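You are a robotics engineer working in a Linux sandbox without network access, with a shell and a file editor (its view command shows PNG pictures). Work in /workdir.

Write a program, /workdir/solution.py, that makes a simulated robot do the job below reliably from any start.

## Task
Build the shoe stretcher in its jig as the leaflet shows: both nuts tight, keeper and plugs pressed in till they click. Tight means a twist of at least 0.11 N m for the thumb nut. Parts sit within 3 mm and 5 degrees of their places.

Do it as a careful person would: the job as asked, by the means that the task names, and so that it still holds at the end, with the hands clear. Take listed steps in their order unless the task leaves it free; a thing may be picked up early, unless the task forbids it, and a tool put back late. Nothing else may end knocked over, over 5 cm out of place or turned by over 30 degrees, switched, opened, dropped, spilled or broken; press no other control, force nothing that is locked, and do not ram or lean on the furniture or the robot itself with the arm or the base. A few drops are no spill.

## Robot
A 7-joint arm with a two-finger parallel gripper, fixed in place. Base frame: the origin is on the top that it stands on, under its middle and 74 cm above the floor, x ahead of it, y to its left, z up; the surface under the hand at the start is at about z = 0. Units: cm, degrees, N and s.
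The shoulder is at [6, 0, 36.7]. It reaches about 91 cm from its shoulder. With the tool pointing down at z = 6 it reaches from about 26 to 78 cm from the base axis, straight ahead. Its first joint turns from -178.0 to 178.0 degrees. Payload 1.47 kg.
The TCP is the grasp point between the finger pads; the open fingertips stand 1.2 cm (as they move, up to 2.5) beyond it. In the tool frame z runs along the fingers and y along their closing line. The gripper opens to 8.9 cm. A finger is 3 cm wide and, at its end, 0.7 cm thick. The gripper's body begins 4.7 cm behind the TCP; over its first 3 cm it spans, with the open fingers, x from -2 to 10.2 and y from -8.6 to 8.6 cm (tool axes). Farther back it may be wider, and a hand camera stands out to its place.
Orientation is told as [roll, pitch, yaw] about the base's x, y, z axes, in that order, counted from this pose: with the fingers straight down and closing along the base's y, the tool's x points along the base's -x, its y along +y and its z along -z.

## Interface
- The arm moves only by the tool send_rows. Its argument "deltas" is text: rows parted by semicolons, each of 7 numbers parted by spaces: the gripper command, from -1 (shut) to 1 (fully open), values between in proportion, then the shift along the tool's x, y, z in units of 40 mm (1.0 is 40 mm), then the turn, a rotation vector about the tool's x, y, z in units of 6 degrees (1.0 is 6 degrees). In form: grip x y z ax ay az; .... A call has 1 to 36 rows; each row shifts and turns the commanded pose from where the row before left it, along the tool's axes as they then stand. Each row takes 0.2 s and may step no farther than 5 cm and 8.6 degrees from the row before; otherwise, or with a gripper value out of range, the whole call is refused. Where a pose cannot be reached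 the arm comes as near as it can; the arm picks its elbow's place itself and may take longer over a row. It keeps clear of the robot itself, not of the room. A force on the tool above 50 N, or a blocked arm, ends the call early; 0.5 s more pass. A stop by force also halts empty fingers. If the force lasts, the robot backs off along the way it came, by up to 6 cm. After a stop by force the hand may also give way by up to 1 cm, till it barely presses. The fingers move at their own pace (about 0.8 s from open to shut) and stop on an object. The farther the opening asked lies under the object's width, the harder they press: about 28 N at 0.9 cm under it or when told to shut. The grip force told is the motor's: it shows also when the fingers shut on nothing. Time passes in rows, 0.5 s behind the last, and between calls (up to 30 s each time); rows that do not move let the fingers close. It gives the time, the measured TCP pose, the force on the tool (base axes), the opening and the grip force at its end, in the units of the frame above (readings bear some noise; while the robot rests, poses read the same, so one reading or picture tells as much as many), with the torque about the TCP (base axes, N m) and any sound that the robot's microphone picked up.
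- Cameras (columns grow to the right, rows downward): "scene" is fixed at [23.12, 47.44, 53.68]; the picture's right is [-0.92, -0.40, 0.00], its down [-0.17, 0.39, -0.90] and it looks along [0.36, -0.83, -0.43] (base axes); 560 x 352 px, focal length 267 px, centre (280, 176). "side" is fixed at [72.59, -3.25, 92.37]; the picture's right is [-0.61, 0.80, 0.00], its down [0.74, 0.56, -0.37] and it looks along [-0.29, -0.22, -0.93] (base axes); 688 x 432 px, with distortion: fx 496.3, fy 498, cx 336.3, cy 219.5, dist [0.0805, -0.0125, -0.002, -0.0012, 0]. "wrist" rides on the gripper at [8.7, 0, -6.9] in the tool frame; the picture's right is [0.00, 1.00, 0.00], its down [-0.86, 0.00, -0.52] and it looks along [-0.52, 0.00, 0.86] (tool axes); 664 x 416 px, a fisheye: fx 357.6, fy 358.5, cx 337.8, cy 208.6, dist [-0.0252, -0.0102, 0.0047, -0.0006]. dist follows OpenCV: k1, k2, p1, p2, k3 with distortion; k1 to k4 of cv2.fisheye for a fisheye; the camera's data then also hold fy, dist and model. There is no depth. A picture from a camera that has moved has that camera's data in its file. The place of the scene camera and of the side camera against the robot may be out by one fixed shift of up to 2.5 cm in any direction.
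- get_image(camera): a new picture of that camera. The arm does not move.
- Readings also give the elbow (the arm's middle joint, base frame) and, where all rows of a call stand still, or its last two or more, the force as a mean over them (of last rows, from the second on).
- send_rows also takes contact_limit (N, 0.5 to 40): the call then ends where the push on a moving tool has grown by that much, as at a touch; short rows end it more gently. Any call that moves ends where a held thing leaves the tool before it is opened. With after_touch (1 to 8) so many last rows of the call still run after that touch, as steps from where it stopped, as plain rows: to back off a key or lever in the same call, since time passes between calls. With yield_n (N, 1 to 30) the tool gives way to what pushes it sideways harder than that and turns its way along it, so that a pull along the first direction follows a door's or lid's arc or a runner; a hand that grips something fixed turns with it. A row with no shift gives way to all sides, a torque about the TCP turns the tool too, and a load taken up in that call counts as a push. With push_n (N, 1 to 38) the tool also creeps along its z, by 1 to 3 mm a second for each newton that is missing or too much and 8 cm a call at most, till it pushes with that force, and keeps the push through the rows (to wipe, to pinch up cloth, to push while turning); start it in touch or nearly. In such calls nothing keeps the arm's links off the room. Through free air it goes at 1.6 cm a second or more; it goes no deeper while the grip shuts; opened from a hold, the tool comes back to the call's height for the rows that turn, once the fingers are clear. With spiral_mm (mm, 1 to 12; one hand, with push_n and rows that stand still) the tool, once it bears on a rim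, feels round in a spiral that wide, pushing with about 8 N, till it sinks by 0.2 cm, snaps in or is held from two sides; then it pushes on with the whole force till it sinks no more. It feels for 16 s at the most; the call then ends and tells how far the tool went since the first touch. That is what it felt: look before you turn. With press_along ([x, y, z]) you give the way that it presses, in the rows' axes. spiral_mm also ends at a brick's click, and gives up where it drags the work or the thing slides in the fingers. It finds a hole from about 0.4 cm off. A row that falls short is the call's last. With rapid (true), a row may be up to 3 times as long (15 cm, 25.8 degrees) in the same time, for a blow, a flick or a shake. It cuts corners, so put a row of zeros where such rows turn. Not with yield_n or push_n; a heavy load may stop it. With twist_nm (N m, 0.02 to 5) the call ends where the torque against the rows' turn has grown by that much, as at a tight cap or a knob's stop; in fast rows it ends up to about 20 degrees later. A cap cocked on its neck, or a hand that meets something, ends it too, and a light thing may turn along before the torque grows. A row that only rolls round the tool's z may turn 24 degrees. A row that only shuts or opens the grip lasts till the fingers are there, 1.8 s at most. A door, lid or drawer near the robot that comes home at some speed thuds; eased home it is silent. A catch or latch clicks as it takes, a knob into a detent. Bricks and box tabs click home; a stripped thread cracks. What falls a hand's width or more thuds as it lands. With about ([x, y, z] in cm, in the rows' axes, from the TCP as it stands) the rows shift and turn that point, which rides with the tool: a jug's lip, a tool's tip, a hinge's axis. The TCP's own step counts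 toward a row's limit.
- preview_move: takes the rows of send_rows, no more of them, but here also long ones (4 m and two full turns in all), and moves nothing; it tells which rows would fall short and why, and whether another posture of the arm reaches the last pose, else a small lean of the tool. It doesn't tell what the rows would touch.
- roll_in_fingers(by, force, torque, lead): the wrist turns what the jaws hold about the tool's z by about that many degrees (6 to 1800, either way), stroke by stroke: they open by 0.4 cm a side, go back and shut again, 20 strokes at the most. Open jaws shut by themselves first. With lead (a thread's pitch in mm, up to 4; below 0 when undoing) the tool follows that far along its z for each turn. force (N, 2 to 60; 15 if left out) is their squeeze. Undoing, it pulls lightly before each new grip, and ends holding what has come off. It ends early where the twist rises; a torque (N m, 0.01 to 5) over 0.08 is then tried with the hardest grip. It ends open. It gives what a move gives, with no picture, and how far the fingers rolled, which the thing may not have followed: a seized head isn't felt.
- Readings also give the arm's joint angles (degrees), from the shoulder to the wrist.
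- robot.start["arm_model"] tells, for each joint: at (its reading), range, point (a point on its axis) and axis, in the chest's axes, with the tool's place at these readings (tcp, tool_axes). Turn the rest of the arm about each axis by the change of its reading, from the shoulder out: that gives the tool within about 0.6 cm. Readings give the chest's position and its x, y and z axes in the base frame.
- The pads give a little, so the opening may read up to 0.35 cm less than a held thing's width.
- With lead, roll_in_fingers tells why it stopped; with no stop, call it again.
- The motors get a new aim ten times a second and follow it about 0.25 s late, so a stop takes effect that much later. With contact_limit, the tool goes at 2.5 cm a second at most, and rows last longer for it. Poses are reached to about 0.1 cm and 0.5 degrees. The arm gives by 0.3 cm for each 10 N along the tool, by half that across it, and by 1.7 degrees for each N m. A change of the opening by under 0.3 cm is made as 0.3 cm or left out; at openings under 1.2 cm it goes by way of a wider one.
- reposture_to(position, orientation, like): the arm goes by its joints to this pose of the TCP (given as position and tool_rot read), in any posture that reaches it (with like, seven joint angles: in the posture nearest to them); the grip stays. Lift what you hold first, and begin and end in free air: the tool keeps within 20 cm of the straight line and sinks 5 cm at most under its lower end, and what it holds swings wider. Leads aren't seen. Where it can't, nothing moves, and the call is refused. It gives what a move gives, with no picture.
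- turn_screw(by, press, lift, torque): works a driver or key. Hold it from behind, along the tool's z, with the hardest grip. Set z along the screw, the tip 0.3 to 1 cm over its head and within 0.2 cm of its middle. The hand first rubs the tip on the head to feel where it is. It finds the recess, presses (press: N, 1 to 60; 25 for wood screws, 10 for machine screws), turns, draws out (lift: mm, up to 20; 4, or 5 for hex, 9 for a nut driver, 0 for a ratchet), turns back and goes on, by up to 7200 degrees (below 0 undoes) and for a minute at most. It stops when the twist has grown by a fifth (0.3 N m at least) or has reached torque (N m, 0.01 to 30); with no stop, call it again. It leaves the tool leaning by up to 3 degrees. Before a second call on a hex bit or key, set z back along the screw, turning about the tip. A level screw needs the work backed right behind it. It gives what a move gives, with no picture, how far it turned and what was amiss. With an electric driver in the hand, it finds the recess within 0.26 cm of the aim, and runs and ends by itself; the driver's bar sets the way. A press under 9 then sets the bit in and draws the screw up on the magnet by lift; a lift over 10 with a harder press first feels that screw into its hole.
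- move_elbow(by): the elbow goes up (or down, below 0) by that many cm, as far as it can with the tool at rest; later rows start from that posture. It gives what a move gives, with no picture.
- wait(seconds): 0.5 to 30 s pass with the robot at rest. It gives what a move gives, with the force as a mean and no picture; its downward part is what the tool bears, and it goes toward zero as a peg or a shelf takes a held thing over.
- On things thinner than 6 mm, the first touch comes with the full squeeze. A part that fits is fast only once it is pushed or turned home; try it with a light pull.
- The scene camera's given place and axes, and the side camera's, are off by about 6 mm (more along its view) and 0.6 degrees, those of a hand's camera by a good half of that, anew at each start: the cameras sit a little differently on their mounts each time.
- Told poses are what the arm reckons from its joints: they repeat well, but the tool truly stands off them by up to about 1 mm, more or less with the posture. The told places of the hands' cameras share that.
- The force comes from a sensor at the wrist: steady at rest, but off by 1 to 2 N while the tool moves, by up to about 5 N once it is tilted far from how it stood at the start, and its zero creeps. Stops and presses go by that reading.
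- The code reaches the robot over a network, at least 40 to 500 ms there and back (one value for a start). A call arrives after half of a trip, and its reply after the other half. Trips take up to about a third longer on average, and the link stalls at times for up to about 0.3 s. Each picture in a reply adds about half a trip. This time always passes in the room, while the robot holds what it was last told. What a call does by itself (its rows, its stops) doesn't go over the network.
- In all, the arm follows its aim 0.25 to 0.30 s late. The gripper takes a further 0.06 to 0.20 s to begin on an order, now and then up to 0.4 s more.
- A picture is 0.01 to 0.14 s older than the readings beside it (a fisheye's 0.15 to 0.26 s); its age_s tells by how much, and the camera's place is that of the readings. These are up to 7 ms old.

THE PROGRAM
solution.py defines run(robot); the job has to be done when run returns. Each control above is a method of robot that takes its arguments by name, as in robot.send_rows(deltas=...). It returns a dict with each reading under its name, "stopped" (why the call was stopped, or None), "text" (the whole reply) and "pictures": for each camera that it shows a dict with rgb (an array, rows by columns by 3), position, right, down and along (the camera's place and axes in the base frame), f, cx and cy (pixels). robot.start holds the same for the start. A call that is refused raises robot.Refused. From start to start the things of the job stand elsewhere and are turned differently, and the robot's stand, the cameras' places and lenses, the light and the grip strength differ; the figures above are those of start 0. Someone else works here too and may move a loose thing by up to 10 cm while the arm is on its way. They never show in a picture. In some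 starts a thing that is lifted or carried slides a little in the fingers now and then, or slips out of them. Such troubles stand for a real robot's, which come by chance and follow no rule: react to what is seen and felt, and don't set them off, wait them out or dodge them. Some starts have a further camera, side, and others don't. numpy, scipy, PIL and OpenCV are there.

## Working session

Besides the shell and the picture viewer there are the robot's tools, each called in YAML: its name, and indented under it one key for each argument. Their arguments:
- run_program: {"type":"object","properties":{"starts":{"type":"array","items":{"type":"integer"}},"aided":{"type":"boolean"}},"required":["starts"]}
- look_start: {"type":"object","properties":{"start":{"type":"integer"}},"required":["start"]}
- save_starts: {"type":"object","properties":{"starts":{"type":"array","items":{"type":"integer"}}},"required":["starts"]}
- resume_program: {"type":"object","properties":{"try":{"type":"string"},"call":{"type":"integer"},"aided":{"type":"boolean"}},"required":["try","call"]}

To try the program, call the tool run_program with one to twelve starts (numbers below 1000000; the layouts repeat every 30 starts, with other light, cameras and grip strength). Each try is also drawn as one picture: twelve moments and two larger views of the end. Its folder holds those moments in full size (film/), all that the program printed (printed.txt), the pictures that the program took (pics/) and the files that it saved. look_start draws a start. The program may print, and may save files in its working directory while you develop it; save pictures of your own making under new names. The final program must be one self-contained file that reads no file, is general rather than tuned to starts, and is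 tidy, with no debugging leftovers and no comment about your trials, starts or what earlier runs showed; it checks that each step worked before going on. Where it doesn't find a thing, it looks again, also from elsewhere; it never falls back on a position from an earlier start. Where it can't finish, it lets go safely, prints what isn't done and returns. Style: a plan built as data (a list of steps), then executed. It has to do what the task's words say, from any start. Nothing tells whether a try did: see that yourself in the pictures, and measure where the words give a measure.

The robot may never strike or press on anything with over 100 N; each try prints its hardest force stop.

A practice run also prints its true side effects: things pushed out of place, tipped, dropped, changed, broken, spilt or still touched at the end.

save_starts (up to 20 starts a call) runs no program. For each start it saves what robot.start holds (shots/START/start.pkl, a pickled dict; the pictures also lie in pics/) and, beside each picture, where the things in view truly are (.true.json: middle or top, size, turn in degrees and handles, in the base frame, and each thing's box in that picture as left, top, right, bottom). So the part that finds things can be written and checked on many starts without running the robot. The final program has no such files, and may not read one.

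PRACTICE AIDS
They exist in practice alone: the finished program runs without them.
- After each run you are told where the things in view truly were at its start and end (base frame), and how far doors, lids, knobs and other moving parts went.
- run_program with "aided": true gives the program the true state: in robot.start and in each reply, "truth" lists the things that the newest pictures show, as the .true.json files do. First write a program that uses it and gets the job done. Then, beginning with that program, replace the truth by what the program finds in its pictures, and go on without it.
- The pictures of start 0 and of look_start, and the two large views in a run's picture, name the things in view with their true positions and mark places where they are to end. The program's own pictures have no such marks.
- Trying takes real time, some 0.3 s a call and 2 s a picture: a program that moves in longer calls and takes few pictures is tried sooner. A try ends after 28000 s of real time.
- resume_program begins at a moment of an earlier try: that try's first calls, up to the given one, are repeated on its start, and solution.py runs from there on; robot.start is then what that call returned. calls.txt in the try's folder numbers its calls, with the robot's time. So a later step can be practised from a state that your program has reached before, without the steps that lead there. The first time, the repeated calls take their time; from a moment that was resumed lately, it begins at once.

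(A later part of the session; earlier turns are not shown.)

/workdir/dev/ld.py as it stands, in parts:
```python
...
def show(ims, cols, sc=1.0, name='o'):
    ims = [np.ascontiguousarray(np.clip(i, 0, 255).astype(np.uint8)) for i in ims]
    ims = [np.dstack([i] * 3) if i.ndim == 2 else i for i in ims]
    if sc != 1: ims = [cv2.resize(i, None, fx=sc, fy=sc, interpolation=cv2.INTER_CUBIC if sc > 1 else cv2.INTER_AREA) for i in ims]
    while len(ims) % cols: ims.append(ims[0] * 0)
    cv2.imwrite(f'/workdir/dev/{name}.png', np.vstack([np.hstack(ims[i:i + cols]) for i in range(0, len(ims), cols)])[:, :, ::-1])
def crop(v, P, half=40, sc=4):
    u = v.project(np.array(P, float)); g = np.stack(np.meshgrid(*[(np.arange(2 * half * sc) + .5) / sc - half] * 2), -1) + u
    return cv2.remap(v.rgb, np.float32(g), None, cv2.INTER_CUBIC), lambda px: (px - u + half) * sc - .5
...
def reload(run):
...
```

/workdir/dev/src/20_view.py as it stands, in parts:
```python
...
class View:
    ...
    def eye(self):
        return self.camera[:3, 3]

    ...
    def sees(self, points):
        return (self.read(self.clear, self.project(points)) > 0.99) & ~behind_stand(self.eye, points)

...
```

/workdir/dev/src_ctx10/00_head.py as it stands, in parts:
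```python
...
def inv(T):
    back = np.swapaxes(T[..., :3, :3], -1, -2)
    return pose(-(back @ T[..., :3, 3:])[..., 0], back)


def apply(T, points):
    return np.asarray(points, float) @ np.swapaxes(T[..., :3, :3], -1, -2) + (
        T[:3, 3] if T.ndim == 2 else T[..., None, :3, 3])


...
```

```bash
cd /workdir/dev; cat src/70_eye.py; sed -n 250,444p src/45_find.py
```

```text
# ---------------------------------------------------------------- looking for things

SEARCH_SPOTS = [(-25, 8), (0, 8), (25, 8), (22, -17), (-24, -16), (-32, 28), (32, 28), (0, -19), (-44, 4), (0, 18)]
UNDER_PLATE = np.array([(11, 19, 3), (11, -10, 3), (-2, 19, 3), (-2, -10, 3), (11, 5, 3)], float)


class Scout:
    """Takes pictures with the hand's camera and keeps the bench's record up to date."""

    def __init__(self, hand):
        self.hand, self.bench, self.dismissed = hand, None, []

    def peer(self, point, heights, distances, slants, others=()):
        """A picture of a point, from the first distance and slant if possible, and from another side than `others`."""
        hand = self.hand
        tools = np.concatenate([hand.camera_poses(point, distance, rad(slants), HEADINGS) for distance in distances])
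        costs = np.repeat(0.25 * np.arange(len(distances)), len(tools) // len(distances))
        costs += np.tile(0.3 * np.arange(len(slants)), len(tools) // len(slants))
        eyes = apply(tools, [CAMERA_MOUNT[:3, 3]])[:, 0]
        for other in others:
            along = unit(eyes - point) @ unit(other.eye - point)
            opposite = -unit(eyes - point)[:, :2] @ unit(other.eye - point)[:2]
            costs += 4 * np.maximum(along - np.cos(rad(1.1 * slants[0] + 10)), 0) + 4 * np.maximum(opposite - 0.3, 0)
        q, reached = hand.chain.solve(tools)
        costs += 0.08 * abs(q - hand.joints).sum(1) + 2.0 * ~in_sight(heights, point, eyes, 1.6) + 2 * np.maximum(abs(q[:, 6]) - 2.5, 0)
        costs += 2 * np.maximum(-q[:, 1], 0) + (1.5 * ~in_sight(self.bench.ground, point, eyes, 0.5) if self.bench else 0)
        costs += 5 * behind_stand(eyes[:, None], point + ring(3.0, 1.0, 6)).mean(1)
        free = np.flatnonzero(reached)
        free = free[hand.clearance(tools[free], q[free], heights, FULL_OPENING) > 1.5] if len(free) else free
        best = free[np.argsort(costs[free])]
        for plan, k in [(hand.route, k) for k in best[:6]] + [(hand.detour, k) for k in best[:1]]:
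            if plan(tools[k], q[k], heights) is not None:
                hand.travel(tools[k], q[k], heights, FULL_OPENING)
                return hand.look()
        return None

    def pictures(self, point, count, distances, slants, heights=None, earlier=()):
        """So many pictures of a point from different sides, added to the `earlier` ones."""
        views, heights = list(earlier), heights or self.bench.heights()
        for _ in range(count):
            view = self.peer(point, heights, distances, slants, views)
            views += [view] if view else []
        return views

    def overview(self, point, heights=None):
        return self.pictures(point, 1, (43, 48, 36), (0, 10, 20, 30, 40, 50), heights)

    def peek(self, point):
        return self.pictures(point, 2, (26, 30, 22), (55, 45, 65, 35))

    def survey(self):
        """Finds the jig, the board and the leaflet, sets the camera right, and notes what lies about."""
        hand, unknown = self.hand, Heights(27.5).plus(robot_stand())
        hand.rise(max(32 - hand.pose[2, 3], 0.5))
        views, jig, ahead = [], None, hand.chain.azimuth(hand.pose)
        for swing in (0, -0.8, 0.8, -1.6, 1.6, 0.4, -0.4):
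            if jig is None:
                views += self.overview(hand.chain.shoulder * (1, 1, 0) + 45 * turn(Z * (ahead + swing))[:, 0], unknown)
                jig = spot_jig(views)
        if jig is None:
            raise Trouble('the jig is not to be seen')
        unknown.add(apply(jig, WALL))
        for x, y in SEARCH_SPOTS[:3]:
            views += self.overview(apply(jig, (x, y, 0)), unknown)
        jig = calibrate(views, jig, hand.lens)
        board = find_fixture(BOARD, jig, views, np.arange(0, 14, 0.7), np.arange(12, 19, 0.5))
        leaflet = find_fixture(LEAFLET, jig, views, np.arange(-12, 8, 1.0), np.arange(20, 30, 0.5))
        if board is None or leaflet is None:
            raise Trouble('the parts board or the leaflet is not to be seen')
        cautious = Bench(jig, board, leaflet).fixtures
        cautious.cells = np.maximum(cautious.cells, 5.5)
        close = self.pictures(apply(jig, (0, 0, JIG_TOP)), 2, (21, 24, 28), (20, 10, 30), cautious)
        views += close
        self.bench = Bench(calibrate(views, jig, hand.lens), board, leaflet)
        hand.lens.greys, hand.lens.board = self.bench.greys(), Thing(BOARD, board).pieces()[:1]
        self.bench.notice_big(views)
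        self.bench.notice_small(views)

    def inspect(self, thing):
        """Measures a loose thing from close by and tells whether it is there; forgets it if not."""
        bench, point = self.bench, thing.middle

        def near(points):
            return thing.distance(points) < 2.5

        if thing.shape is SPINDLE:
            views = self.pictures(point, 2, (24, 28, 34), (30, 20, 40, 50))
            T, score = find_spindle(views, near) if views else (None, 0)
            shape, found = SPINDLE, score > 0.35
        elif thing.shape in LEAST_SCORE:
            views = self.pictures(point, 2, (20, 24, 30), (25, 15, 35, 45, 55))
            kin = [HEEL] if thing.shape is HEEL else [toe for toe in TOES.values() if all(t.shape is not toe for t in bench.things if t.fitted)]
            score, shape, T = (views and find_by_holes(kin, views, bench.floor, near) or [(0, thing.shape, None)])[0]
            found = score > LEAST_SCORE[shape]
            if not found and find_by_outline(thing.shape, point, views, bench.woodwork(thing))[1] > 0.55:
                views += self.pictures(point, 3, (21, 25, 30), (52, 42, 32))
                shape, (T, score) = thing.shape, find_by_outline(thing.shape, point, views, bench.woodwork(thing))
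                found = score > 0.72
        else:
            slants = (30, 20, 40, 50) if thing.shape is LINK else (57, 48, 38, 28)
            views, colour = thing.doubts, thing.shape.colour
            for count in (2, 1):
                views = self.pictures(point, count, (16, 19, 23, 28), slants, earlier=views)
                shape, T, score = find_small(SMALL[colour], point, views, bench.scene(colour), fine=True)
                if not (shape is PLUG and 0.25 < score < 0.78):
                    break
            twins = [other for other in bench.things_at(apply(T, shape.centre)) if other is not thing] if shape else []
            found = score > 0.4 and not any(other.fitted or other.shape in LEAST_SCORE for other in twins)
            bench.things = [other for other in bench.things if not (found and other in twins)]
        if found:
            for other in bench.loose(shape) if shape in LEAST_SCORE else ():  # there is one toe half of each hand
                other.shape = thing.shape
            T = levelled(shape, T, views, bench.floor) if shape in LEAST_SCORE else settled(shape, T, bench.floor)
            thing.shape, thing.pose, thing.score = shape, T, score
        else:
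            bench.things.remove(thing)
        if views:
            bench.notice_small(views, point, thing.shape.size + 5, but=thing)
        return found

    def find(self, shape, choose):
        """A loose thing of this shape, freshly measured. Looks about until it has one."""
        bench = self.bench
        overviews = [(self.overview, apply(bench.jig, (x, y, 0))) for x, y in SEARCH_SPOTS]
        looks = overviews[3:] + overviews[:3] + [(self.peek, spot) for spot in UNDER_PLATE[bench.holds(UNDER_PLATE)]] + overviews[3:]
        while looks:
            doubts = {thing: sum(thing.distance(point) < 0.3 for point in self.dismissed) for thing in bench.loose(shape)}
            fewest = min(doubts.values(), default=2)
            if fewest < 2 and len(self.dismissed) < 25:
                thing = choose([thing for thing in doubts if doubts[thing] == fewest])
                point = thing.middle
                if self.inspect(thing) and thing.shape is shape:
                    return thing
                self.dismissed.append(point)
                looks.insert(0, (self.overview, point * (1, 1, 0)))
            elif shape in LEAST_SCORE:
                bench.things = [thing for thing in bench.things if thing not in doubts]
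            look, spot = looks.pop(0)
            views = look(spot)
            bench.notice_big(views, 1.05 if len(looks) > 7 else 0.6)
            bench.notice_small(views)
        self.dismissed.clear()
        raise Missing('no %s to be found' % shape.name)


    tilts = [(tilt, 0) for tilt in shape.rests]
    if fine and shape.round and shape.grips:
        tilts += [(tilt, 1) for tilt in (25, 45, 70, 115, 158) if tilt < max(shape.rests)]
    if fine and shape is KEEPER:
        tilts += [(tilt, lean) for tilt in (0, 25, 53, 90, 135, 180) for lean in (-22, 1, 22)]
    if fine and shape is LINK:
        tilts += [(tilt, lean) for tilt in (0, 25, 50, 75) for lean in (-20, 1, 20)]
    out = []
    for tilt, lean in tilts:
        level = tilt % 180 == 0 and abs(lean) < 2
        yaws = [0] if shape.round and level else np.arange(0, 180 if level else 360, 15 if fine else 24)
        out += [(turn(Z * rad(yaw)) @ turn(X * rad(lean)) @ turn(Y * rad(tilt)), lean == 0) for yaw in yaws]
    return np.array([rotation for rotation, _ in out]), np.array([rest for _, rest in out])


def unsupported(shape, T, floor):
    """How far a pose floats over the floor, and how far it sinks into it."""
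    points = apply(T, shape.points)
    under = floor.at(points[:, None] + ring(0.25, 0, 6))
    return np.maximum([(points[:, 2] - under.max(1)).min() - 0.1, (under.min(1) - points[:, 2]).max() - 0.1], 0)


def levelled(shape, T, views, floor):
    """A pose that is all but upright on a level floor, refitted to stand on it; any other pose as it is."""
    under = floor.at(apply(T, shape.points))
    if tilt_of(T) > rad(3) or np.ptp(under) > 0.05 or abs(T[2, 3] - under[0]) > 0.3:
        return T
    return fit(shape, flat(*T[:2, 3], under[0], yaw_of(T)), views, np.r_[1, 1, 0.01, 1e-3, 1e-3, 0.1], (0.2, 0.12))[0]


def settled(shape, T, floor):
    """A pose lowered or raised onto the floor, where that is level and near; one that is all but upright is made so."""
    if tilt_of(T) < rad(6) and shape.size < 3.5:
        T = flat(*apply(T, shape.centre), yaw_of(T)) @ pose(-shape.centre)
    points = apply(T, shape.points)
    under = floor.at(points[:, None] + ring(0.2, 0, 6))
    low, high = ((points[:, 2] - level).min() for level in (under.max(1), under.min(1)))
    return shifted(T, -Z * low) if high - low < 0.03 and abs(low) < 0.35 else shifted(T, Z * 0.08)


def find_small(shapes, point, views, scene, fine=False):
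    """The shape and pose that best explain the patch of colour at a point, with the share of its outline that agrees."""
    found, floor = [], scene.floor
    for colour in {shape.colour for shape in shapes}:
        kin = [shape for shape in shapes if shape.colour == colour]
        size = max(shape.size for shape in kin)
        coarse, sharp = (Patches(views, colour, point, size, cell, scene) for cell in (0.14, 0.07))
        for shape in kin if coarse.cuts else []:
            rotations, rests = attitudes(shape, fine)
            poses, gains = coarse.search(shape, rotations, floor)
            order = np.argsort(-gains - 0.02 * rests)
            axes = rotations[order][:, :, 2] if shape.round else np.c_[rotations[order][:, :, 2], abs(rotations[order][:, :, 1])]
            tried = [order[k] for k in thinned(axes, 0.5)[:5 if fine else 1]]
            tilts = rotations[order, 2, 2].round(2)
            tried += [order[(tilts == tilt) & rests[order]][0] for tilt in set(tilts[rests[order]]) if fine]
            for k in (k for k in set(tried) if gains[k] > max(0.4, 0.5 * gains.max())):
                axes = turn(Z * yaw_of(pose(rotation=rotations[k] @ turn(Z * np.pi / 2))))
                spread = np.r_[1, 1, 1 if fine else 0.2, [0.01 if rests[k] else 0.25] * 2, 0.3]
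                T, agreed = fit(shape, poses[k], views, spread, (0.35, 0.2, 0.12) if fine else (0.3, 0.2), axes)
                floats, sinks = unsupported(shape, T, floor)
                gain = (sharp.gain(shape, T) + 0.3 * contours(shape, T, views, scene.heights) + 0.3 * agreed
                        - min(floats + sinks, 0.6) + 0.1 * rests[k] + 0.1 * (tilt_of(T) < 0.1))
                found += [(gain, shape, T, agreed)] if sinks < 0.6 and (shape.grips or agreed > 0.45) else []
    return max(found, key=lambda entry: entry[0])[1:] if found else (None, None, 0.0)


def silhouette(shape, T, views):
    """How well a wooden thing's silhouette is filled with wood and bounded by edges, from 0 to 1."""
    inside, rim = [[0.0]], [[0.0]]
    for view in views:
        mask = view.mask([apply(T, piece) for piece, _ in shape.pieces])
        inside.append(view.layer('wood')[mask * view.clear > 0])
        rim.append(view.layer('edge')[(mask - cv2.erode(mask, None)) * view.clear > 0])
    return 0.5 * (np.concatenate(inside).mean() + np.concatenate(rim).mean())


def find_by_holes(shapes, views, floor, wanted):
    """Upright poses of wooden things, as (score, shape, pose), found from the dark spots that may be their first hole."""
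    anchors = []
    for view in views:
        woody = cv2.blur(view.layer('wood'), (int(1.2 * view.focal[0] / view.eye[2]),) * 2) > 0.35
        spots = peaks(cv2.GaussianBlur(view.layer('spot'), (0, 0), 1.0) * view.clear * woody, 0.3, 5)[:150]
        for base in (0.0, 0.8, POCKET_FLOOR, JIG_TOP):
            points = view.at_height(spots, base + shapes[0].holes[0, 2])
            levels = floor.at(points[:, None] + np.r_[ring(1.5, 0, 6), ring(0, 0, 1)])
            anchors.append(points[wanted(points) & (abs(levels - base).min(1) < 0.05)])
    anchors = np.concatenate(anchors)
    anchors = anchors[thinned(anchors, 0.12)]
    found = []
    for shape in shapes if len(anchors) else []:
        rotations = turn(rad(np.arange(0, 360, 2 if shape.size > 5 else 4))[:, None] * Z)
        poses = pose(anchors[:, None] - rotations @ shape.holes[0], rotations)
        hint = sum(view.value('spot', apply(poses, shape.holes[1:]), 0.2).sum(-1) for view in views)
        poses = poses[np.arange(len(poses))[:, None], np.argsort(-hint, axis=1)[:, :10]].reshape(-1, 4, 4)
        scores = likeness(shape, poses, views)
        order = np.argsort(-scores)[:60]
        for k in order[thinned(apply(poses[order], box((-2, 2), [0], [0])).reshape(-1, 6), 1.0)[:4]]:
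            T, agreed = fit(shape, poses[k], views, np.r_[1, 1, 0.5, 0.02, 0.02, 0.2], (0.4, 0.25))
            found.append((likeness(shape, T[None], views)[0] + agreed + 3 * silhouette(shape, T, views)
                          - unsupported(shape, T, floor).sum(), shape, T))
    return sorted(found, key=lambda entry: -entry[0])


SLOT = np.r_[box((-1.8, -0.9, 0, 0.9, 1.8), [0], [4.55]), box((-2.7, 2.7), [0], (3.2, 3.7, 4.2))]


def slot_shown(T, views):
    """How clearly the pictures show the heel block's holes, and its slot as darker than the cheeks."""
    total = 0.0
    for view in views:
        total += sum(clarity[0] for *_, clarity in hole_marks(HEEL.holes, T, view, 0.3))
        points = SLOT[~crosses(HEEL.faces[0], SLOT, apply(inv(T), view.eye))]
        left, middle, right = view.value('bright', apply(T, points + np.array([-Y, 0 * Y, Y])[:, None]), np.nan)
        total += np.nansum(np.clip(np.minimum(left, right) - middle, 0, 0.5))
    return total


def find_by_outline(shape, point, views, scene):
    """The pose of a wooden thing that lies near a point in any of its rests, and a score of up to about 2."""
    whole = shape.outlined
    coarse, sharp = (Patches(views, 'timber', point, shape.size, cell, scene, 4.0) for cell in (0.3, 0.15))
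    yaws, tries, fits = turn(rad(np.arange(0, 360, 6 if shape.size > 5 else 12))[:, None] * Z), [], [(0.0, None)]
    for rest in shape.rests if coarse.cuts else []:
        poses, gains = coarse.search(whole, yaws @ tipped(rest), scene.floor)
        order = np.argsort(-gains)
        tries += [(gains[k], poses[k]) for k in order[thinned(yaws[order, 0], 0.8)[:4]] if gains[k] > 8]
    for _, T in sorted(tries, key=lambda entry: -entry[0])[:8]:
        T, agreed = fit(whole, T, views, np.r_[1, 1, 0.5, 0.15, 0.15, 0.3], (0.9, 0.6, 0.35, 0.2))
        fits.append((agreed + (sharp.gain(whole, T) + 0.3 * contours(whole, T, views, scene.heights)) / (6.5 * shape.size)
                     - 0.3 * unsupported(shape, T, scene.floor).sum(), T))
    score, T = max(fits, key=lambda entry: entry[0])
    if score and shape is HEEL:
        T = max(T, T @ pose(Z * 4.55, turn(X * np.pi)), key=lambda T: slot_shown(T, views))
    return T, score


def timber_spots(views, hidden):
    """Points in the middle of large patches of light wood."""
    points = []
    for view in views:
        scale = view.focal[0] / (1.15 * view.eye[2])
        shown = cv2.GaussianBlur(view.layer('timber') * view.clear * (1 - view.mask(hidden, 3)), (0, 0), 1.2 * scale)
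        points += [point for point in view.at_height(peaks(shown, 0.5, int(5 * scale) | 1), 2.2) if view.sees(point)]
    points = np.reshape(points, (-1, 3))
    return points[thinned(points, 3.0)]


def find_spindle(views, wanted):
    """The spindle's pose, found from the red patches that may be its knob; and the share of its outline that agrees."""
    knobs = np.concatenate([view.at_height(blobs(view, 'red'), z) for view in views for z in (1.3, 2.2, 3.1, 4.0, 5.0)])
    knobs = knobs[wanted(knobs)]
    if not len(knobs):
        return None, 0.0
    yaw, pitch = (v.ravel()[:, None] for v in np.meshgrid(rad(np.arange(0, 360, 2.5)), rad([-12, -6, 0, 6, 12])))
    rotations = turn(yaw * Z) @ turn(pitch * Y)
    poses = pose(knobs[thinned(knobs, 0.4)][:, None] + 9.4 * rotations[:, :, 0], rotations).reshape(-1, 4, 4)
    hint = sum(view.value('brass', apply(poses, [SPINDLE.centre]), 0.3)[:, 0] for view in views)
    poses = poses[np.argsort(-hint)[:400]]
    T = fit(SPINDLE, poses[likeness(SPINDLE, poses, views).argmax()], views, reaches=(0.8, 0.5))[0]
    return fit_spindle(T, views)


def fit_spindle(T, views, rolls=(0, -25, 25, -50, 50)):
    """Refines the spindle's pose from several rolls about its rod."""
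    fits = [fit(SPINDLE, T @ pose(rotation=turn(X * rad(roll))), views, reaches=(0.5, 0.3, 0.2, 0.12)) for roll in rolls]
    return max(fits, key=lambda entry: entry[1] - 0.03 * tilt_of(entry[0]))


def find_fixture(shape, jig, views, xs, ys):
    """The pose of the board or the leaflet, which stand near a given place beside the jig."""
    x, y, yaw = (v.ravel() for v in np.meshgrid(xs, ys, rad([-4.5, -3, -1.5, 0, 1.5, 3, 4.5])))
    poses = jig @ pose(np.c_[x, y, 0 * x], turn(yaw[:, None] * Z))
    scores = likeness(shape, poses, views)
    if scores.max() < 0.4:
        return None
    return fit(shape, poses[scores.argmax()], views, np.r_[1, 1, 0.01, 1e-4, 1e-4, 0.05], (0.8, 0.5, 0.3))[0]


def spot_small(shapes, views, scene, wanted):
    """All small things of one colour that the pictures show at wanted places, as (shape, pose, agreement)."""
    points = []
    for view in sorted(views, key=lambda view: view.eye[2]):
        rays = view.at_height(blobs(view, shapes[0].colour, scene.hidden)[:, None], np.arange(7.5, 0, -0.15))
        over = rays[..., 2] - scene.floor.at(rays)
        low, open_air = over < 0.75 * shapes[0].centre[2] + 0.1, np.minimum.accumulate(over, 1) > -0.3
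        near = rays[:, 1:][low[:, 1:] & ~low[:, :-1] & open_air[:, :-1]]
        points.append(near[wanted(near) & view.sees(near) & (np.linalg.norm(near - view.eye, axis=1) < 62)])
    points, found = np.concatenate(points), []
    for point in points[thinned(points, 1.2)]:
        if all(np.linalg.norm((apply(T, shape.centre) - point)[:2]) > min(shape.size, 1.5) for shape, T, _ in found):
            near = sorted((view for view in views if view.sees(point)), key=lambda view: -view.scale(point))[:3]
            shape, T, agreed = find_small(shapes, point, near, scene)
            if agreed > 0.4 and all(np.linalg.norm(apply(T, shape.centre) - apply(U, other.centre)) > 1.2 for other, U, _ in found):
                found.append((shape, T, agreed))
    return found
```

```bash
cd /workdir/dev; cat ld.py | head -80; cat debug.py; head -40 ../runs/033_start84/log.txt | cut -c1-260
```

```text
import pickle, glob, sys, time, os
for f in sorted(glob.glob('/workdir/dev/src/*.py')): exec(compile(open(f).read(), f, 'exec'))
np.set_printoptions(precision=3, suppress=True, linewidth=200)
def load(run):
    d = pickle.load(open(f'/workdir/runs/{run}/data.pkl', 'rb')); m = Lens(); vs = []
    for r in d['views']:
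        v = View(r['pic'], r['hand'], r['opening'], m); v.tag = r['tag']; v.raw = r; vs.append(v)
    return vs, d
def show(ims, cols, sc=1.0, name='o'):
    ims = [np.ascontiguousarray(np.clip(i, 0, 255).astype(np.uint8)) for i in ims]
    ims = [np.dstack([i] * 3) if i.ndim == 2 else i for i in ims]
    if sc != 1: ims = [cv2.resize(i, None, fx=sc, fy=sc, interpolation=cv2.INTER_CUBIC if sc > 1 else cv2.INTER_AREA) for i in ims]
    while len(ims) % cols: ims.append(ims[0] * 0)
    cv2.imwrite(f'/workdir/dev/{name}.png', np.vstack([np.hstack(ims[i:i + cols]) for i in range(0, len(ims), cols)])[:, :, ::-1])
def crop(v, P, half=40, sc=4):
    u = v.project(np.array(P, float)); g = np.stack(np.meshgrid(*[(np.arange(2 * half * sc) + .5) / sc - half] * 2), -1) + u
    return cv2.remap(v.rgb, np.float32(g), None, cv2.INTER_CUBIC), lambda px: (px - u + half) * sc - .5
def truths(d):
    T = {}
    for r in d['views']:
        for t in r['truth'] or []: T[(t['name'], tuple(t['centre']))] = t
    return list(T.values())
def cal(run, tags=None):
    vs, d = load(run); d['J'] = calibrate([v for v in vs if v.tag in tags] if tags else vs, d['jig'], vs[0].lens); return vs, d
def dots(im, px, col=(255, 0, 0), r=1):
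    for p in np.atleast_2d(px): cv2.circle(im, tuple(int(round(c * 16)) for c in p), r * 16, col, -1, cv2.LINE_AA, 4)
def tpose(t): return flat(*t['centre'][:2], t['foot_top_z'][0], rad(t['yaw']))
def ortho(v, T, xr, yr, sc=50, plane='z', at=0.0):
    a = np.arange(xr[0], xr[1], 1 / sc); b = np.arange(yr[1], yr[0], -1 / sc); A, B = np.meshgrid(a, b); C = A * 0 + at
    P = np.stack(dict(z=[A, B, C], y=[A, C, B], x=[C, A, B])[plane], -1)
    im = cv2.remap(v.rgb, np.float32(v.project(P @ T[:3, :3].T + T[:3, 3])), None, cv2.INTER_CUBIC)
    im = np.ascontiguousarray(np.clip(im * 1.15, 0, 255).astype(np.uint8))
    for x in range(math.ceil(xr[0]), math.ceil(xr[1])):
        for y in range(math.ceil(yr[0]), math.ceil(yr[1])):
            cv2.drawMarker(im, (int((x - xr[0]) * sc), int((yr[1] - y) * sc)), (0, 255, 255) if x and y else (255, 0, 255), cv2.MARKER_CROSS, 5)
    return im
def fullcrop(v, pts, size=(640, 400), pad=12):
    u = v.project(pts); c = (u.min(0) + u.max(0)) / 2; sc = min(np.array(size) / (u.max(0) - u.min(0) + 2 * pad))
    g = (np.stack(np.meshgrid(np.arange(size[0]), np.arange(size[1])), -1) - np.array(size) / 2) / sc + c
    im = np.ascontiguousarray(np.clip(cv2.remap(v.rgb, np.float32(g), None, cv2.INTER_CUBIC) * 1.15, 0, 255).astype(np.uint8))
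    return im, lambda px: (px - c) * sc + np.array(size) / 2
def aimed(v, T):
    return min(T, key=lambda t: np.linalg.norm(v.project(np.array(t['centre'])) - v.centre) + 1e4 * (t['name'] not in v.tag))
RUNS = sorted(r.split('/')[-2] for r in glob.glob('/workdir/runs/00[789]_*/data.pkl') if '008_start8' not in r)
def floor_of(J,B):
    f=Heights(); f.add(apply(J,prism(JIG_OUTLINE,0,JIG_TOP)))
    for p in POCKETS: f.add(apply(J,prism(p,0,0)),POCKET_FLOOR,True)
    for p,_ in BOARD.pieces: f.add(apply(B,p))
    for h in BOARD.holes: f.add(apply(B,h+ring(.45,0,8)),1.0,True)
    return f
def err(T,t,c=(0,0,0)): return np.r_[apply(T,c)[:2]-t['centre'][:2],apply(T,c)[2]-t['centre'][2],np.degrees(wrap(yaw_of(T)-rad(t['yaw']))),np.degrees(tilt_of(T))-t['tilt']].round(2)
def scene(r):
    vs,d=cal(r); J=d['J']; T=truths(d); sv=[v for v in vs if v.tag in('survey','over','jig')]
    B=find_fixture(BOARD,J,sv,np.arange(2,12,.7),np.arange(12.5,18,.5)); L=find_fixture(LEAFLET,J,sv,np.arange(-10,6,1.),np.arange(21,29,.5))
    f=floor_of(J,B); S,q=find_spindle(sv,lambda p:np.hypot(*apply(inv(J),p)[:,:2].T)<32)
    return vs,d,J,T,sv,B,L,f,S
def draw(im, to, v, sh, P, col=(255,0,255)):
    for p,c in sh.pieces:
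        cv2.polylines(im,[np.int32(16*cv2.convexHull(np.float32(to(v.project(apply(P,p))))))],True,col,1,cv2.LINE_AA,4)
    return im
def tile(v,sh,P,half=1.9,size=120,layer=None,c=None):
    c=apply(P,sh.centre) if c is None else c; h=max(half,sh.size*1.15)*v.scale(c); u=v.project(c); sc=size/2/h
    g=np.float32((np.stack(np.meshgrid(*[np.arange(size)]*2),-1)-size/2)/sc+u); to=lambda px:(px-u)*sc+size/2
    im=np.ascontiguousarray(np.clip(cv2.remap(v.rgb,g,None,cv2.INTER_CUBIC)*1.3,0,255).astype(np.uint8))
    m=np.dstack([cv2.remap(np.float32(v.layer(layer or sh.colour or 'wood')),g,None,cv2.INTER_LINEAR)*200]*3).astype(np.uint8)
    return [im,draw(np.ascontiguousarray(m),to,v,sh,P)]
SHAPES={s.name:s for s in (HEEL,SPINDLE,LINK,KEEPER,NUT,PLUG,SPACER,KNURLED_NUT,SLEEVE,BOARD,LEAFLET)}
def shape_of(n,right): return TOES[-1 if right else 1] if n=='toe half' else SHAPES[n]
def reload(run):
    run=glob.glob(f'/workdir/runs/*{run}')[0] if not os.path.exists(f'/workdir/runs/{run}') else f'/workdir/runs/{run}'
    d=pickle.load(open(run+'/data.pkl','rb')); m=Lens(d['mount'],d['gains']); vs=[]
    if 'leaflet' in d: m.greys=Bench(d['jig'],d['board'],d['leaflet']).greys(); m.board=Thing(BOARD,d['board']).pieces()[:1]
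    class Lazy:
        def __len__(s): return len(d['views'])
        def __getitem__(s,k):
            if isinstance(k,slice): return [s[i] for i in range(*k.indices(len(s)))]
            r=d['views'][k]; p=dict(r['pic']); p['rgb']=cv2.imdecode(p['rgb'],1); v=View(p,r['hand'],r['opening'],m); v.raw=r; return v
    return Lazy(),d
def rebench(d,e):
    b=Bench(e['jig'],e['board'],e['leaflet']); me=None


# ================================================================ DEV ONLY
import pickle, time, traceback, functools, os
np.set_printoptions(precision=2, suppress=True, linewidth=200)
LOG = open('log.txt', 'w'); DATA = dict(views=[], events=[]); STATE = dict(b=None, calls=0, depth=0, t0=time.process_time())
def log(*a): print('  ' * STATE['depth'] + ' '.join(str(x) for x in a), file=LOG, flush=True)
def show_pose(T):
    b = STATE['b'].scout.bench
    P = T if b is None else inv(b.jig) @ T
    return '%s y%.1f t%.1f' % (P[:3, 3], np.degrees(yaw_of(P)), np.degrees(tilt_of(P)))
def brief(x):
    if isinstance(x, np.ndarray): return show_pose(x) if x.shape == (4, 4) else str(x) if x.size < 8 else 'arr%s' % (x.shape,)
    if isinstance(x, Thing): return '<%s %s s%.2f>' % (x.shape.name, show_pose(x.pose), x.score)
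    if isinstance(x, (Shape, Step)): return x.name
    if isinstance(x, View): return 'v%d' % x.index
    if isinstance(x, Grasp): return '<grasp c%.2f w%.1f open %.1f/%.1f lean %.0f/%.0f q%s>' % (x.cost, x.grip.width, x.opening, x.release, 180 - np.degrees(tilt_of(x.pick)), 180 - np.degrees(tilt_of(x.put)), np.degrees(x.q_pick).round())
    if isinstance(x, (list, tuple)): return '(' + ', '.join(brief(v) for v in x) + ')'
    if isinstance(x, (float, np.floating)): return '%.2f' % x
    if isinstance(x, (str, int, bool, type(None), np.bool_)): return str(x)
    return ''
def traced(owner, name, dump=False):
    f = owner[name] if isinstance(owner, dict) else getattr(owner, name)
    @functools.wraps(f)
    def g(*a, **k):
        name == 'choose_grasp' or log('>', name, *[brief(x) if not isinstance(x, (Grasp, np.ndarray)) else '' for x in a], '[call %d, t %.0f]' % (STATE['calls'], STATE['b'].hand.reply['clock']))
        if dump:
            b = STATE['b'].bench
            DATA['events'].append(dict(name=name, view=len(DATA['views']), things=[(t.shape.name, t.shape is TOES[-1], t.pose.copy(), t.fitted, t in a) for t in b.things], jig=b.jig, board=b.board, leaflet=b.leaflet))
        STATE['depth'] += 1
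        try: r = f(*a, **k)
        except Trouble as e: log('TROUBLE', e); raise
        finally: STATE['depth'] -= 1
        if name in ('inspect', 'choose_grasp', 'screw', 'press'): log('<', name, brief(r), *[brief(x) + truth_of(x) for x in a if isinstance(x, Thing) and name == 'inspect'])
        return r
    owner.__setitem__(name, g) if isinstance(owner, dict) else setattr(owner, name, g)
def truth_of(t):
    if not STATE.get('truth'): return ''
    c = apply(t.pose, (t.shape.points.min(0) + t.shape.points.max(0)) / 2)
    u = min(STATE['truth'], key=lambda u: np.linalg.norm(c - u['centre']))
    return ' TRUE %s d%s dyaw %.1f tilt %s' % (u['name'], c - u['centre'], np.degrees(wrap(yaw_of(t.pose) - rad(u['yaw']))), u['tilt'])
_look = Hand.look
def look(self):
    v = _look(self); v.index = len(DATA['views']); d = STATE['last']; STATE['truth'] = d.get('truth')
    p = dict(d['pictures']['wrist']); p['rgb'] = cv2.imencode('.png', np.uint8(p['rgb']))[1]
    DATA['views'].append(dict(tag='', pic=p, hand=v.hand, opening=v.opening, truth=d.get('truth'), joints=self.joints))
    log('view', v.index, 'q', np.degrees(self.joints).round())
    return v
Hand.look = look
_fit = fit
def fit(shape, T, views, *a, **k):
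    r = _fit(shape, T, views, *a, **k)
    import sys
    if sys._getframe(1).f_code.co_name not in ('find_small', 'find_by_holes', 'find_spindle', 'fit_spindle', 'levelled', '<listcomp>'):
        log('fit', shape.name, brief(views), 'moved', apply(r[0], shape.centre) - apply(T, shape.centre), np.degrees(turn_of(r[0][:3, :3] @ T[:3, :3].T)), 'agreed %.2f' % r[1], '->', show_pose(r[0]), truth_of(Thing(shape, r[0])).replace(' TRUE ', 'T ') if sys._getframe(1).f_code.co_name != '<genexpr>' else '')
        DATA['events'].append(dict(name='fit', shape=shape.name, right=shape.name == 'toe half' and shape.centre[1] > 0, views=[v.index for v in views], before=T, after=r[0], by=sys._getframe(1).f_code.co_name))
    return r
class Spy:
    def __init__(self, robot): self.r = robot; self.start = robot.start; self.Refused = robot.Refused
    def __getattr__(self, name):
        def call(**k):
            STATE['calls'] += 1; d = STATE['last'] = getattr(self.r, name)(**k)
            opts = {a: b for a, b in k.items() if a not in ('deltas', 'press_along')}
            extra = [key for key in d if key not in ('position', 'tool_rot', 'ft_force', 'wrist_torque', 'width', 'finger_force', 'joint angles', 'elbow', 'clock', 'stopped', 'text', 'pictures', 'truth', 'chest position', 'chest axes', 'mean force', 'stops so far') and 'joints allow' not in key and 'stopped in' not in key]
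            if name != 'get_image' and (opts or d.get('stopped') or extra):
                log('#%d' % STATE['calls'], name, opts if name != 'reposture_to' else '', 'p%s q%s F%s M%s w%.2f' % (d['position'], np.int32(d['joint angles']), d['ft_force'], d['wrist_torque'], d['width']), (d['stopped'] or '').replace("the force on the tool changed by as much as was asked; the commanded pose now lies on the row's line, as far along as the tool got", 'TOUCH').replace('; the commanded pose is now the measured one', ''), {x: d[x] for x in extra} or '',
                    *[l for l in d['text'].splitlines() if l.split(':')[0] not in d and l.strip() and l != d['stopped'] and 'joints allow' not in l])
            return d
        return call
for n in ('take', 'nudge', 'put_aside', 'recover', 'set_down'): traced(Handler, n)
for n in ('insert', 'press', 'screw', 'check', 'do', 'adopt'): traced(Builder, n)
def after(owner, name, tell):
    f = getattr(owner, name)
    def g(self, *a, **k):
        r = f(self, *a, **k); tell(self, r, *a); return r
    setattr(owner, name, g)
after(Hand, 'touch', lambda h, r, goal, *a: log('touch', r, h.pose[:3, 3] - goal[:3, 3]))
after(Hand, 'feel_round', lambda h, r: log('spiral', h.pose[:3, 3] - STATE['b'].grasp.put[:3, 3]))
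after(Hand, 'bear_down', lambda h, r, most, floor: log('pushed %.0f N clicked %s over floor %.2f' % (r[0], h.clicked, r[1][2] - floor) if most > 20 else 'leaned %.0f N %s' % (r[0], r[1] - STATE['b'].put[:3, 3])))
after(Handler, 'look_in_hand', lambda b, r: log('in hand', truth_of(Thing(b.thing.shape, b.hand.pose @ b.held))))
_tap = Builder.tap_in
def tap_in(self, step, put, *a): self.put = put; return _tap(self, step, put, *a)
Builder.tap_in = tap_in
traced(Scout, 'inspect', True); traced(Scout, 'survey'); traced(globals(), 'choose_grasp')
_fit_jig = fit_jig
def fit_jig(views, jig, *a):
    r = _fit_jig(views, jig, *a); log('jig moved', r[:2, 3] - jig[:2, 3], np.degrees(wrap(yaw_of(r) - yaw_of(jig))).round(2)); return r
_init = Builder.__init__
def init(self, robot): _init(self, robot); STATE['b'] = self
Builder.__init__ = init
for n in ('notice_big', 'notice_small'):
    def wrapn(f, n=n):
        def g(self, *a, **k):
            before = list(self.things); f(self, *a, **k)
            for t in before:
                if t not in self.things: log(n, '-', brief(t))
            for t in self.things:
                if t not in before: log(n, '+', brief(t), truth_of(t) if len(a[0]) < 3 else '')
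        return g
    setattr(Bench, n, wrapn(getattr(Bench, n)))
_run = globals().get('main', run)
def run(robot):
    try: _run(Spy(robot))
    except Exception: traceback.print_exc(file=LOG); print('CRASH', traceback.format_exc().splitlines()[-1])
    b = STATE['b']; DATA.update(mount=b.hand.lens.mount, gains=b.hand.lens.gains, arm={k: robot.start[k] for k in ('arm_model', 'chest position')})
    if b.bench: DATA.update(jig=b.bench.jig, board=b.bench.board, leaflet=b.bench.leaflet)
    pickle.dump(DATA, open('data.pkl', 'wb')); log('end calls %d views %d clock %.0f cpu %.0f' % (STATE['calls'], len(DATA['views']), b.hand.reply['clock'], time.process_time() - STATE['t0']))
> survey  [call 0, t 0]
  view 0 q [ 82. -34. -88. 119.  -3.  65. -93.]
  #5 reposture_to  p[50.96, -2.1, 36.65] q[  -8    0   -8  113   30   78 -116] F[0.3, 0.5, 0.4] M[-0.1, 0.02, 0.02] w8.87  
  view 1 q [  37.   -8.   35.  125.   24.   87. -146.]
  #9 reposture_to  p[7.1, 42.43, 36.72] q[  72    6    3  104   21   92 -137] F[-0.8, 0.3, 0.9] M[-0.01, -0.15, 0.05] w8.87  
  view 2 q [  49.    4.  -13.  114.   25.   84. -136.]
  view 3 q [  37.   26.  -23.   87.   41.   81. -116.]
  jig moved [ 0.24 -0.27] 0.1
  fit parts board (v0, v1, v2, v3) moved [-0.    0.14 -0.02] [-0.  -0.  -0.1] agreed 0.80 -> [35.18 39.54 -0.02] y0.0 t0.0 T bunion plug d[0.28 7.94 0.73] dyaw -152.0 tilt 93
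  fit leaflet (v0, v1, v2, v3) moved [ 0.63 -0.07  0.  ] [-0.    0.    0.04] agreed 0.35 -> [33.49 50.33  0.  ] y0.1 t0.0 T bunion plug d[-8.01  6.57  2.21] dyaw -134.9 tilt 0
  view 4 q [  60.    1.  -16.  156.   26.   26. -115.]
  view 5 q [ 59.  -0. -10. 157. -28.  24. 105.]
  jig moved [0.04 0.08] -0.02
  fit toe half (v0, v1, v3) moved [0.2  0.05 0.08] [-0.76  0.08 -0.12] agreed 0.66 -> [-33.04   2.67   0.17] y101.8 t0.8 T toe half d[-0.09 -0.08  0.12] dyaw -0.1 tilt 0
  fit toe half (v0, v1, v3) moved [-0.79  0.69 -0.65] [  1.   -14.98   1.04] agreed 0.56 -> [-32.18   3.13   1.36] y-77.3 t104.8 T toe half d[-1.26 -0.12 -1.39] dyaw -179.2 tilt 0
  fit toe half (v0, v1, v3) moved [-0.13  0.36 -0.2 ] [-7.75  3.47  2.17] agreed 0.30 -> [-34.6    2.87   1.63] y98.4 t94.4 T toe half d[ 0.47  0.39 -0.74] dyaw -3.5 tilt 0
  fit toe half (v0, v1, v3) moved [-0.58  0.64 -1.73] [-7.3   5.84  4.21] agreed 0.64 -> [-32.94   2.51   2.44] y-73.5 t170.7 T toe half d[-0.2  -0.54 -1.88] dyaw -175.4 tilt 0
  fit toe half (v0, v1, v3) moved [ 0.03 -0.19  0.22] [-8.43  5.36  4.09] agreed 0.45 -> [-32.69   1.33   0.21] y-79.6 t10.0 T toe half d[ 0.45 -1.11  0.13] dyaw 178.5 tilt 0
  fit toe half (v0, v1, v3) moved [ 0.02  0.18 -0.36] [-8.2   4.99  2.51] agreed 0.51 -> [-31.24   2.78   0.98] y104.8 t83.3 T toe half d[-0.36 -0.5  -0.97] dyaw 2.9 tilt 0
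  fit toe half (v0, v1, v3) moved [-0.12  0.56 -0.14] [ -4.96 -20.89   3.52] agreed 0.35 -> [-33.74   1.85   1.1 ] y-76.2 t71.0 T toe half d[ 1.15 -0.32 -0.4 ] dyaw -178.1 tilt 0
  fit toe half (v0, v1, v3) moved [-0.62  0.83 -1.45] [-13.45  -3.39   4.99] agreed 0.57 -> [-33.23   4.28   2.44] y106.9 t166.1 T toe half d[-0.14  1.02 -1.85] dyaw 5.0 tilt 0
  fit toe half (v1, v3) moved [-0.07  0.06  0.1 ] [-0.74 -0.27  0.41] agreed 0.62 -> [-33.05   2.65   0.19] y102.3 t0.8 T toe half d[-0.11 -0.09  0.14] dyaw 0.4 tilt 0
  fit toe half (v1, v3) moved [-0.62  0.71 -0.66] [  0.43 -18.68   2.7 ] agreed 0.52 -> [-32.18   3.17   1.65] y-76.0 t108.3 T toe half d[-1.2  -0.14 -1.22] dyaw -177.9 tilt 0
  fit toe half (v1, v3) moved [0.08 0.65 0.23] [-4.84  3.9   1.87] agreed 0.32 -> [-34.52   2.72   1.9 ] y98.0 t94.4 T toe half d[ 0.55  0.24 -0.47] dyaw -4.0 tilt 0
  fit toe half (v1, v3) moved [ 0.17 -0.13  0.29] [-7.78  5.59  4.07] agreed 0.47 -> [-32.69   1.38   0.27] y-79.6 t9.6 T toe half d[ 0.46 -1.1   0.19] dyaw 178.5 tilt 0
  fit toe half (v1, v3) moved [ 0.   -0.39 -0.49] [-2.07 -7.54  2.84] agreed 0.49 -> [-31.35   1.83   1.24] y104.5 t96.8 T toe half d[-0.46 -1.49 -1.21] dyaw 2.6 tilt 0
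  fit toe half (v1, v3) moved [-0.56 -0.08 -1.74] [-6.62  6.88  3.37] agreed 0.62 -> [-33.02   2.94   2.43] y-74.4 t170.5 T toe half d[-0.33 -0.09 -1.89] dyaw -176.3 tilt 0
  fit toe half (v1, v3) moved [ 0.13 -0.05 -0.1 ] [ -4.68 -20.14   3.52] agreed 0.29 -> [-33.63   1.22   1.15] y-76.0 t71.6 T toe half d[ 1.27 -0.95 -0.37] dyaw -177.9 tilt 0
  fit toe half (v1, v3) moved [-0.38 -0.08 -1.01] [-14.31  -0.69   6.01] agreed 0.58 -> [-32.68   2.56   2.86] y108.3 t165.7 T toe half d[ 0.32 -0.74 -1.42] dyaw 6.4 tilt 0
  notice_big + <spindle [11.16 -8.48  1.99] y109.8 t8.6 s0.58> 
  notice_big + <toe half [-21.14   8.75  -0.03] y91.6 t0.7 s5.59> 
  notice_big + <heel block [25.11 -9.14 -0.05] y-81.0 t0.3 s6.31> 
  notice_big + <toe half [-33.05   2.65   0.19] y102.3 t0.8 s1.32> 
  notice_small + <sleeve [38.79  2.98  0.04] y-0.0 t0.2 s0.90> 
  notice_small + <toe link [14.96 15.45  1.67] y-0.4 t0.7 s0.96> 
  notice_small + <thumb nut [-8.97 13.45  1.09] y-101.6 t90.3 s0.81> 
  notice_small + <spacer [36.96 12.01 -0.07] y-2.7 t0.2 s0.73> 
  notice_small + <keeper [31.34 19.34  0.1 ] y128.3 t0.1 s0.83> 
  notice_small + <plug [6.13 7.99 1.04] y72.1 t93.0 s0.71> 
  notice_small + <plug [11.81 22.36  1.94] y120.8 t92.9 s0.64> 
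```

```bash
cd /workdir/dev; export OMP_NUM_THREADS=1; cat > t_x.py <<'E'
from ld import *
vs,d=reload('033_start84')
P=np.array([21.9,44.5,2.1])
print(apply(inv(d['jig']),P), apply(inv(d['board']),P))
ims=[];n=0
for k in range(len(vs)):
    r=d['views'][k]
    if k>140: break
    v=vs[k]
    if v.sees(P):
        tr=[t for t in r['truth'] or [] if np.linalg.norm(np.array(t['centre'])-P)<1]
        print(k, np.linalg.norm(v.eye-P).round(), v.eye.round(), [(t['centre'],t['tilt']) for t in tr])
        if len(ims)<24 and (k<6 or tr):
            im,to=crop(v,P,25,3); im=np.ascontiguousarray(np.clip(im*1.2,0,255).astype(np.uint8)); cv2.putText(im,str(k),(2,14),0,.5,(255,255,0))
            ims.append(im)
show(ims,6)
E
timeout 500 python t_x.py | head -70
```

```text
[-6.975 20.043  2.1  ] [-13.277   4.958   2.116]
1 46.0 [ 4. 33. 43.] [([21.9, 44.5, 2.1], 0)]
2 43.0 [29. 33. 43.] [([21.9, 44.5, 2.1], 0)]
3 53.0 [54. 33. 43.] [([21.9, 44.5, 2.1], 0)]
15 25.0 [15. 28. 20.] [([21.9, 44.5, 2.1], 0)]
21 35.0 [47. 30. 21.] [([21.9, 44.5, 2.1], 0)]
23 30.0 [-2. 48. 20.] [([21.9, 44.5, 2.1], 0)]
25 23.0 [ 5. 56. 12.] [([21.9, 44.5, 2.1], 0)]
26 36.0 [48. 22. 12.] [([21.9, 44.5, 2.1], 0)]
27 37.0 [47. 25. 21.] [([21.9, 44.5, 2.1], 0)]
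34 25.0 [ 8. 32. 20.] [([21.9, 44.5, 2.1], 0)]
38 27.0 [35. 24. 14.] [([21.9, 44.5, 2.1], 0)]
40 27.0 [11. 34. 24.] [([21.9, 44.5, 2.1], 0)]
44 25.0 [28. 24. 15.] [([21.9, 44.5, 2.1], 0)]
46 31.0 [27. 22. 22.] [([21.9, 44.5, 2.1], 0)]
49 28.0 [44. 32. 14.] [([21.9, 44.5, 2.1], 0)]
51 42.0 [44. 14. 21.] [([21.9, 44.5, 2.1], 0)]
52 37.0 [51. 30. 21.] [([21.9, 44.5, 2.1], 0)]
59 16.0 [ 9. 45. 10.] [([21.9, 44.5, 2.1], 0)]
60 12.0 [30. 48. 10.] [([21.9, 44.5, 2.1], 0)]
61 12.0 [26. 44. 13.] [([21.9, 44.5, 2.1], 0)]
65 26.0 [-3. 46. 10.] [([21.9, 44.5, 2.1], 0)]
66 14.0 [17. 35. 10.] [([21.9, 44.5, 2.1], 0)]
69 26.0 [22. 27. 21.] [([21.9, 44.5, 2.1], 0)]
72 27.0 [45. 33. 11.] [([21.9, 44.5, 2.1], 0)]
76 36.0 [43. 22. 21.] [([21.9, 44.5, 2.1], 0)]
77 24.0 [44. 40. 10.] [([21.9, 44.5, 2.1], 0)]
81 40.0 [60. 38. 10.] [([21.9, 44.5, 2.1], 0)]
82 35.0 [52. 34. 16.] [([21.9, 44.5, 2.1], 0)]
83 57.0 [66. 10. 10.] [([21.9, 44.5, 2.1], 0)]
86 34.0 [48. 27. 15.] [([21.9, 44.5, 2.1], 0)]
91 48.0 [-3. 53. 43.] [([21.9, 44.5, 2.1], 0)]
92 57.0 [61. 52. 43.] [([21.9, 44.5, 2.1], 0)]
93 57.0 [29.  5. 43.] [([21.9, 44.5, 2.1], 0)]
95 24.0 [ 2. 36. 12.] [([21.9, 44.5, 2.1], 0)]
96 44.0 [14. 29. 43.] [([21.9, 44.5, 2.1], 0)]
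98 41.0 [29. 42. 43.] [([21.9, 44.5, 2.1], 0)]
99 46.0 [ 4. 33. 43.] [([21.9, 44.5, 2.1], 0)]
100 43.0 [29. 32. 43.] [([21.9, 44.5, 2.1], 0)]
101 53.0 [54. 32. 43.] [([21.9, 44.5, 2.1], 0)]
103 36.0 [34. 13. 14.] [([21.9, 44.5, 2.1], 0)]
107 58.0 [ 27. -12.  14.] [([21.9, 44.5, 2.1], 0)]
110 48.0 [-3. 53. 43.] [([21.9, 44.5, 2.1], 0)]
111 57.0 [61. 52. 43.] [([21.9, 44.5, 2.1], 0)]
112 57.0 [29.  5. 43.] [([21.9, 44.5, 2.1], 0)]
114 42.0 [29. 43. 43.] [([21.9, 44.5, 2.1], 0)]
117 44.0 [46. 13. 21.] [([21.9, 44.5, 2.1], 0)]
120 48.0 [-3. 52. 43.] [([21.9, 44.5, 2.1], 0)]
121 57.0 [61. 52. 43.] [([21.9, 44.5, 2.1], 0)]
122 57.0 [29.  5. 43.] [([21.9, 44.5, 2.1], 0)]
124 41.0 [29. 42. 43.] [([21.9, 44.5, 2.1], 0)]
125 46.0 [ 4. 33. 43.] [([21.9, 44.5, 2.1], 0)]
126 43.0 [29. 32. 43.] [([21.9, 44.5, 2.1], 0)]
127 53.0 [54. 32. 43.] [([21.9, 44.5, 2.1], 0)]
129 36.0 [34. 13. 14.] [([21.9, 44.5, 2.1], 0)]
133 58.0 [ 28. -12.  14.] [([21.9, 44.5, 2.1], 0)]
136 48.0 [-3. 52. 43.] [([21.9, 44.5, 2.1], 0)]
137 57.0 [61. 52. 43.] [([21.9, 44.5, 2.1], 0)]
138 57.0 [29.  5. 43.] [([21.9, 44.5, 2.1], 0)]
140 42.0 [29. 42. 43.] [([21.9, 44.5, 2.1], 0)]
```

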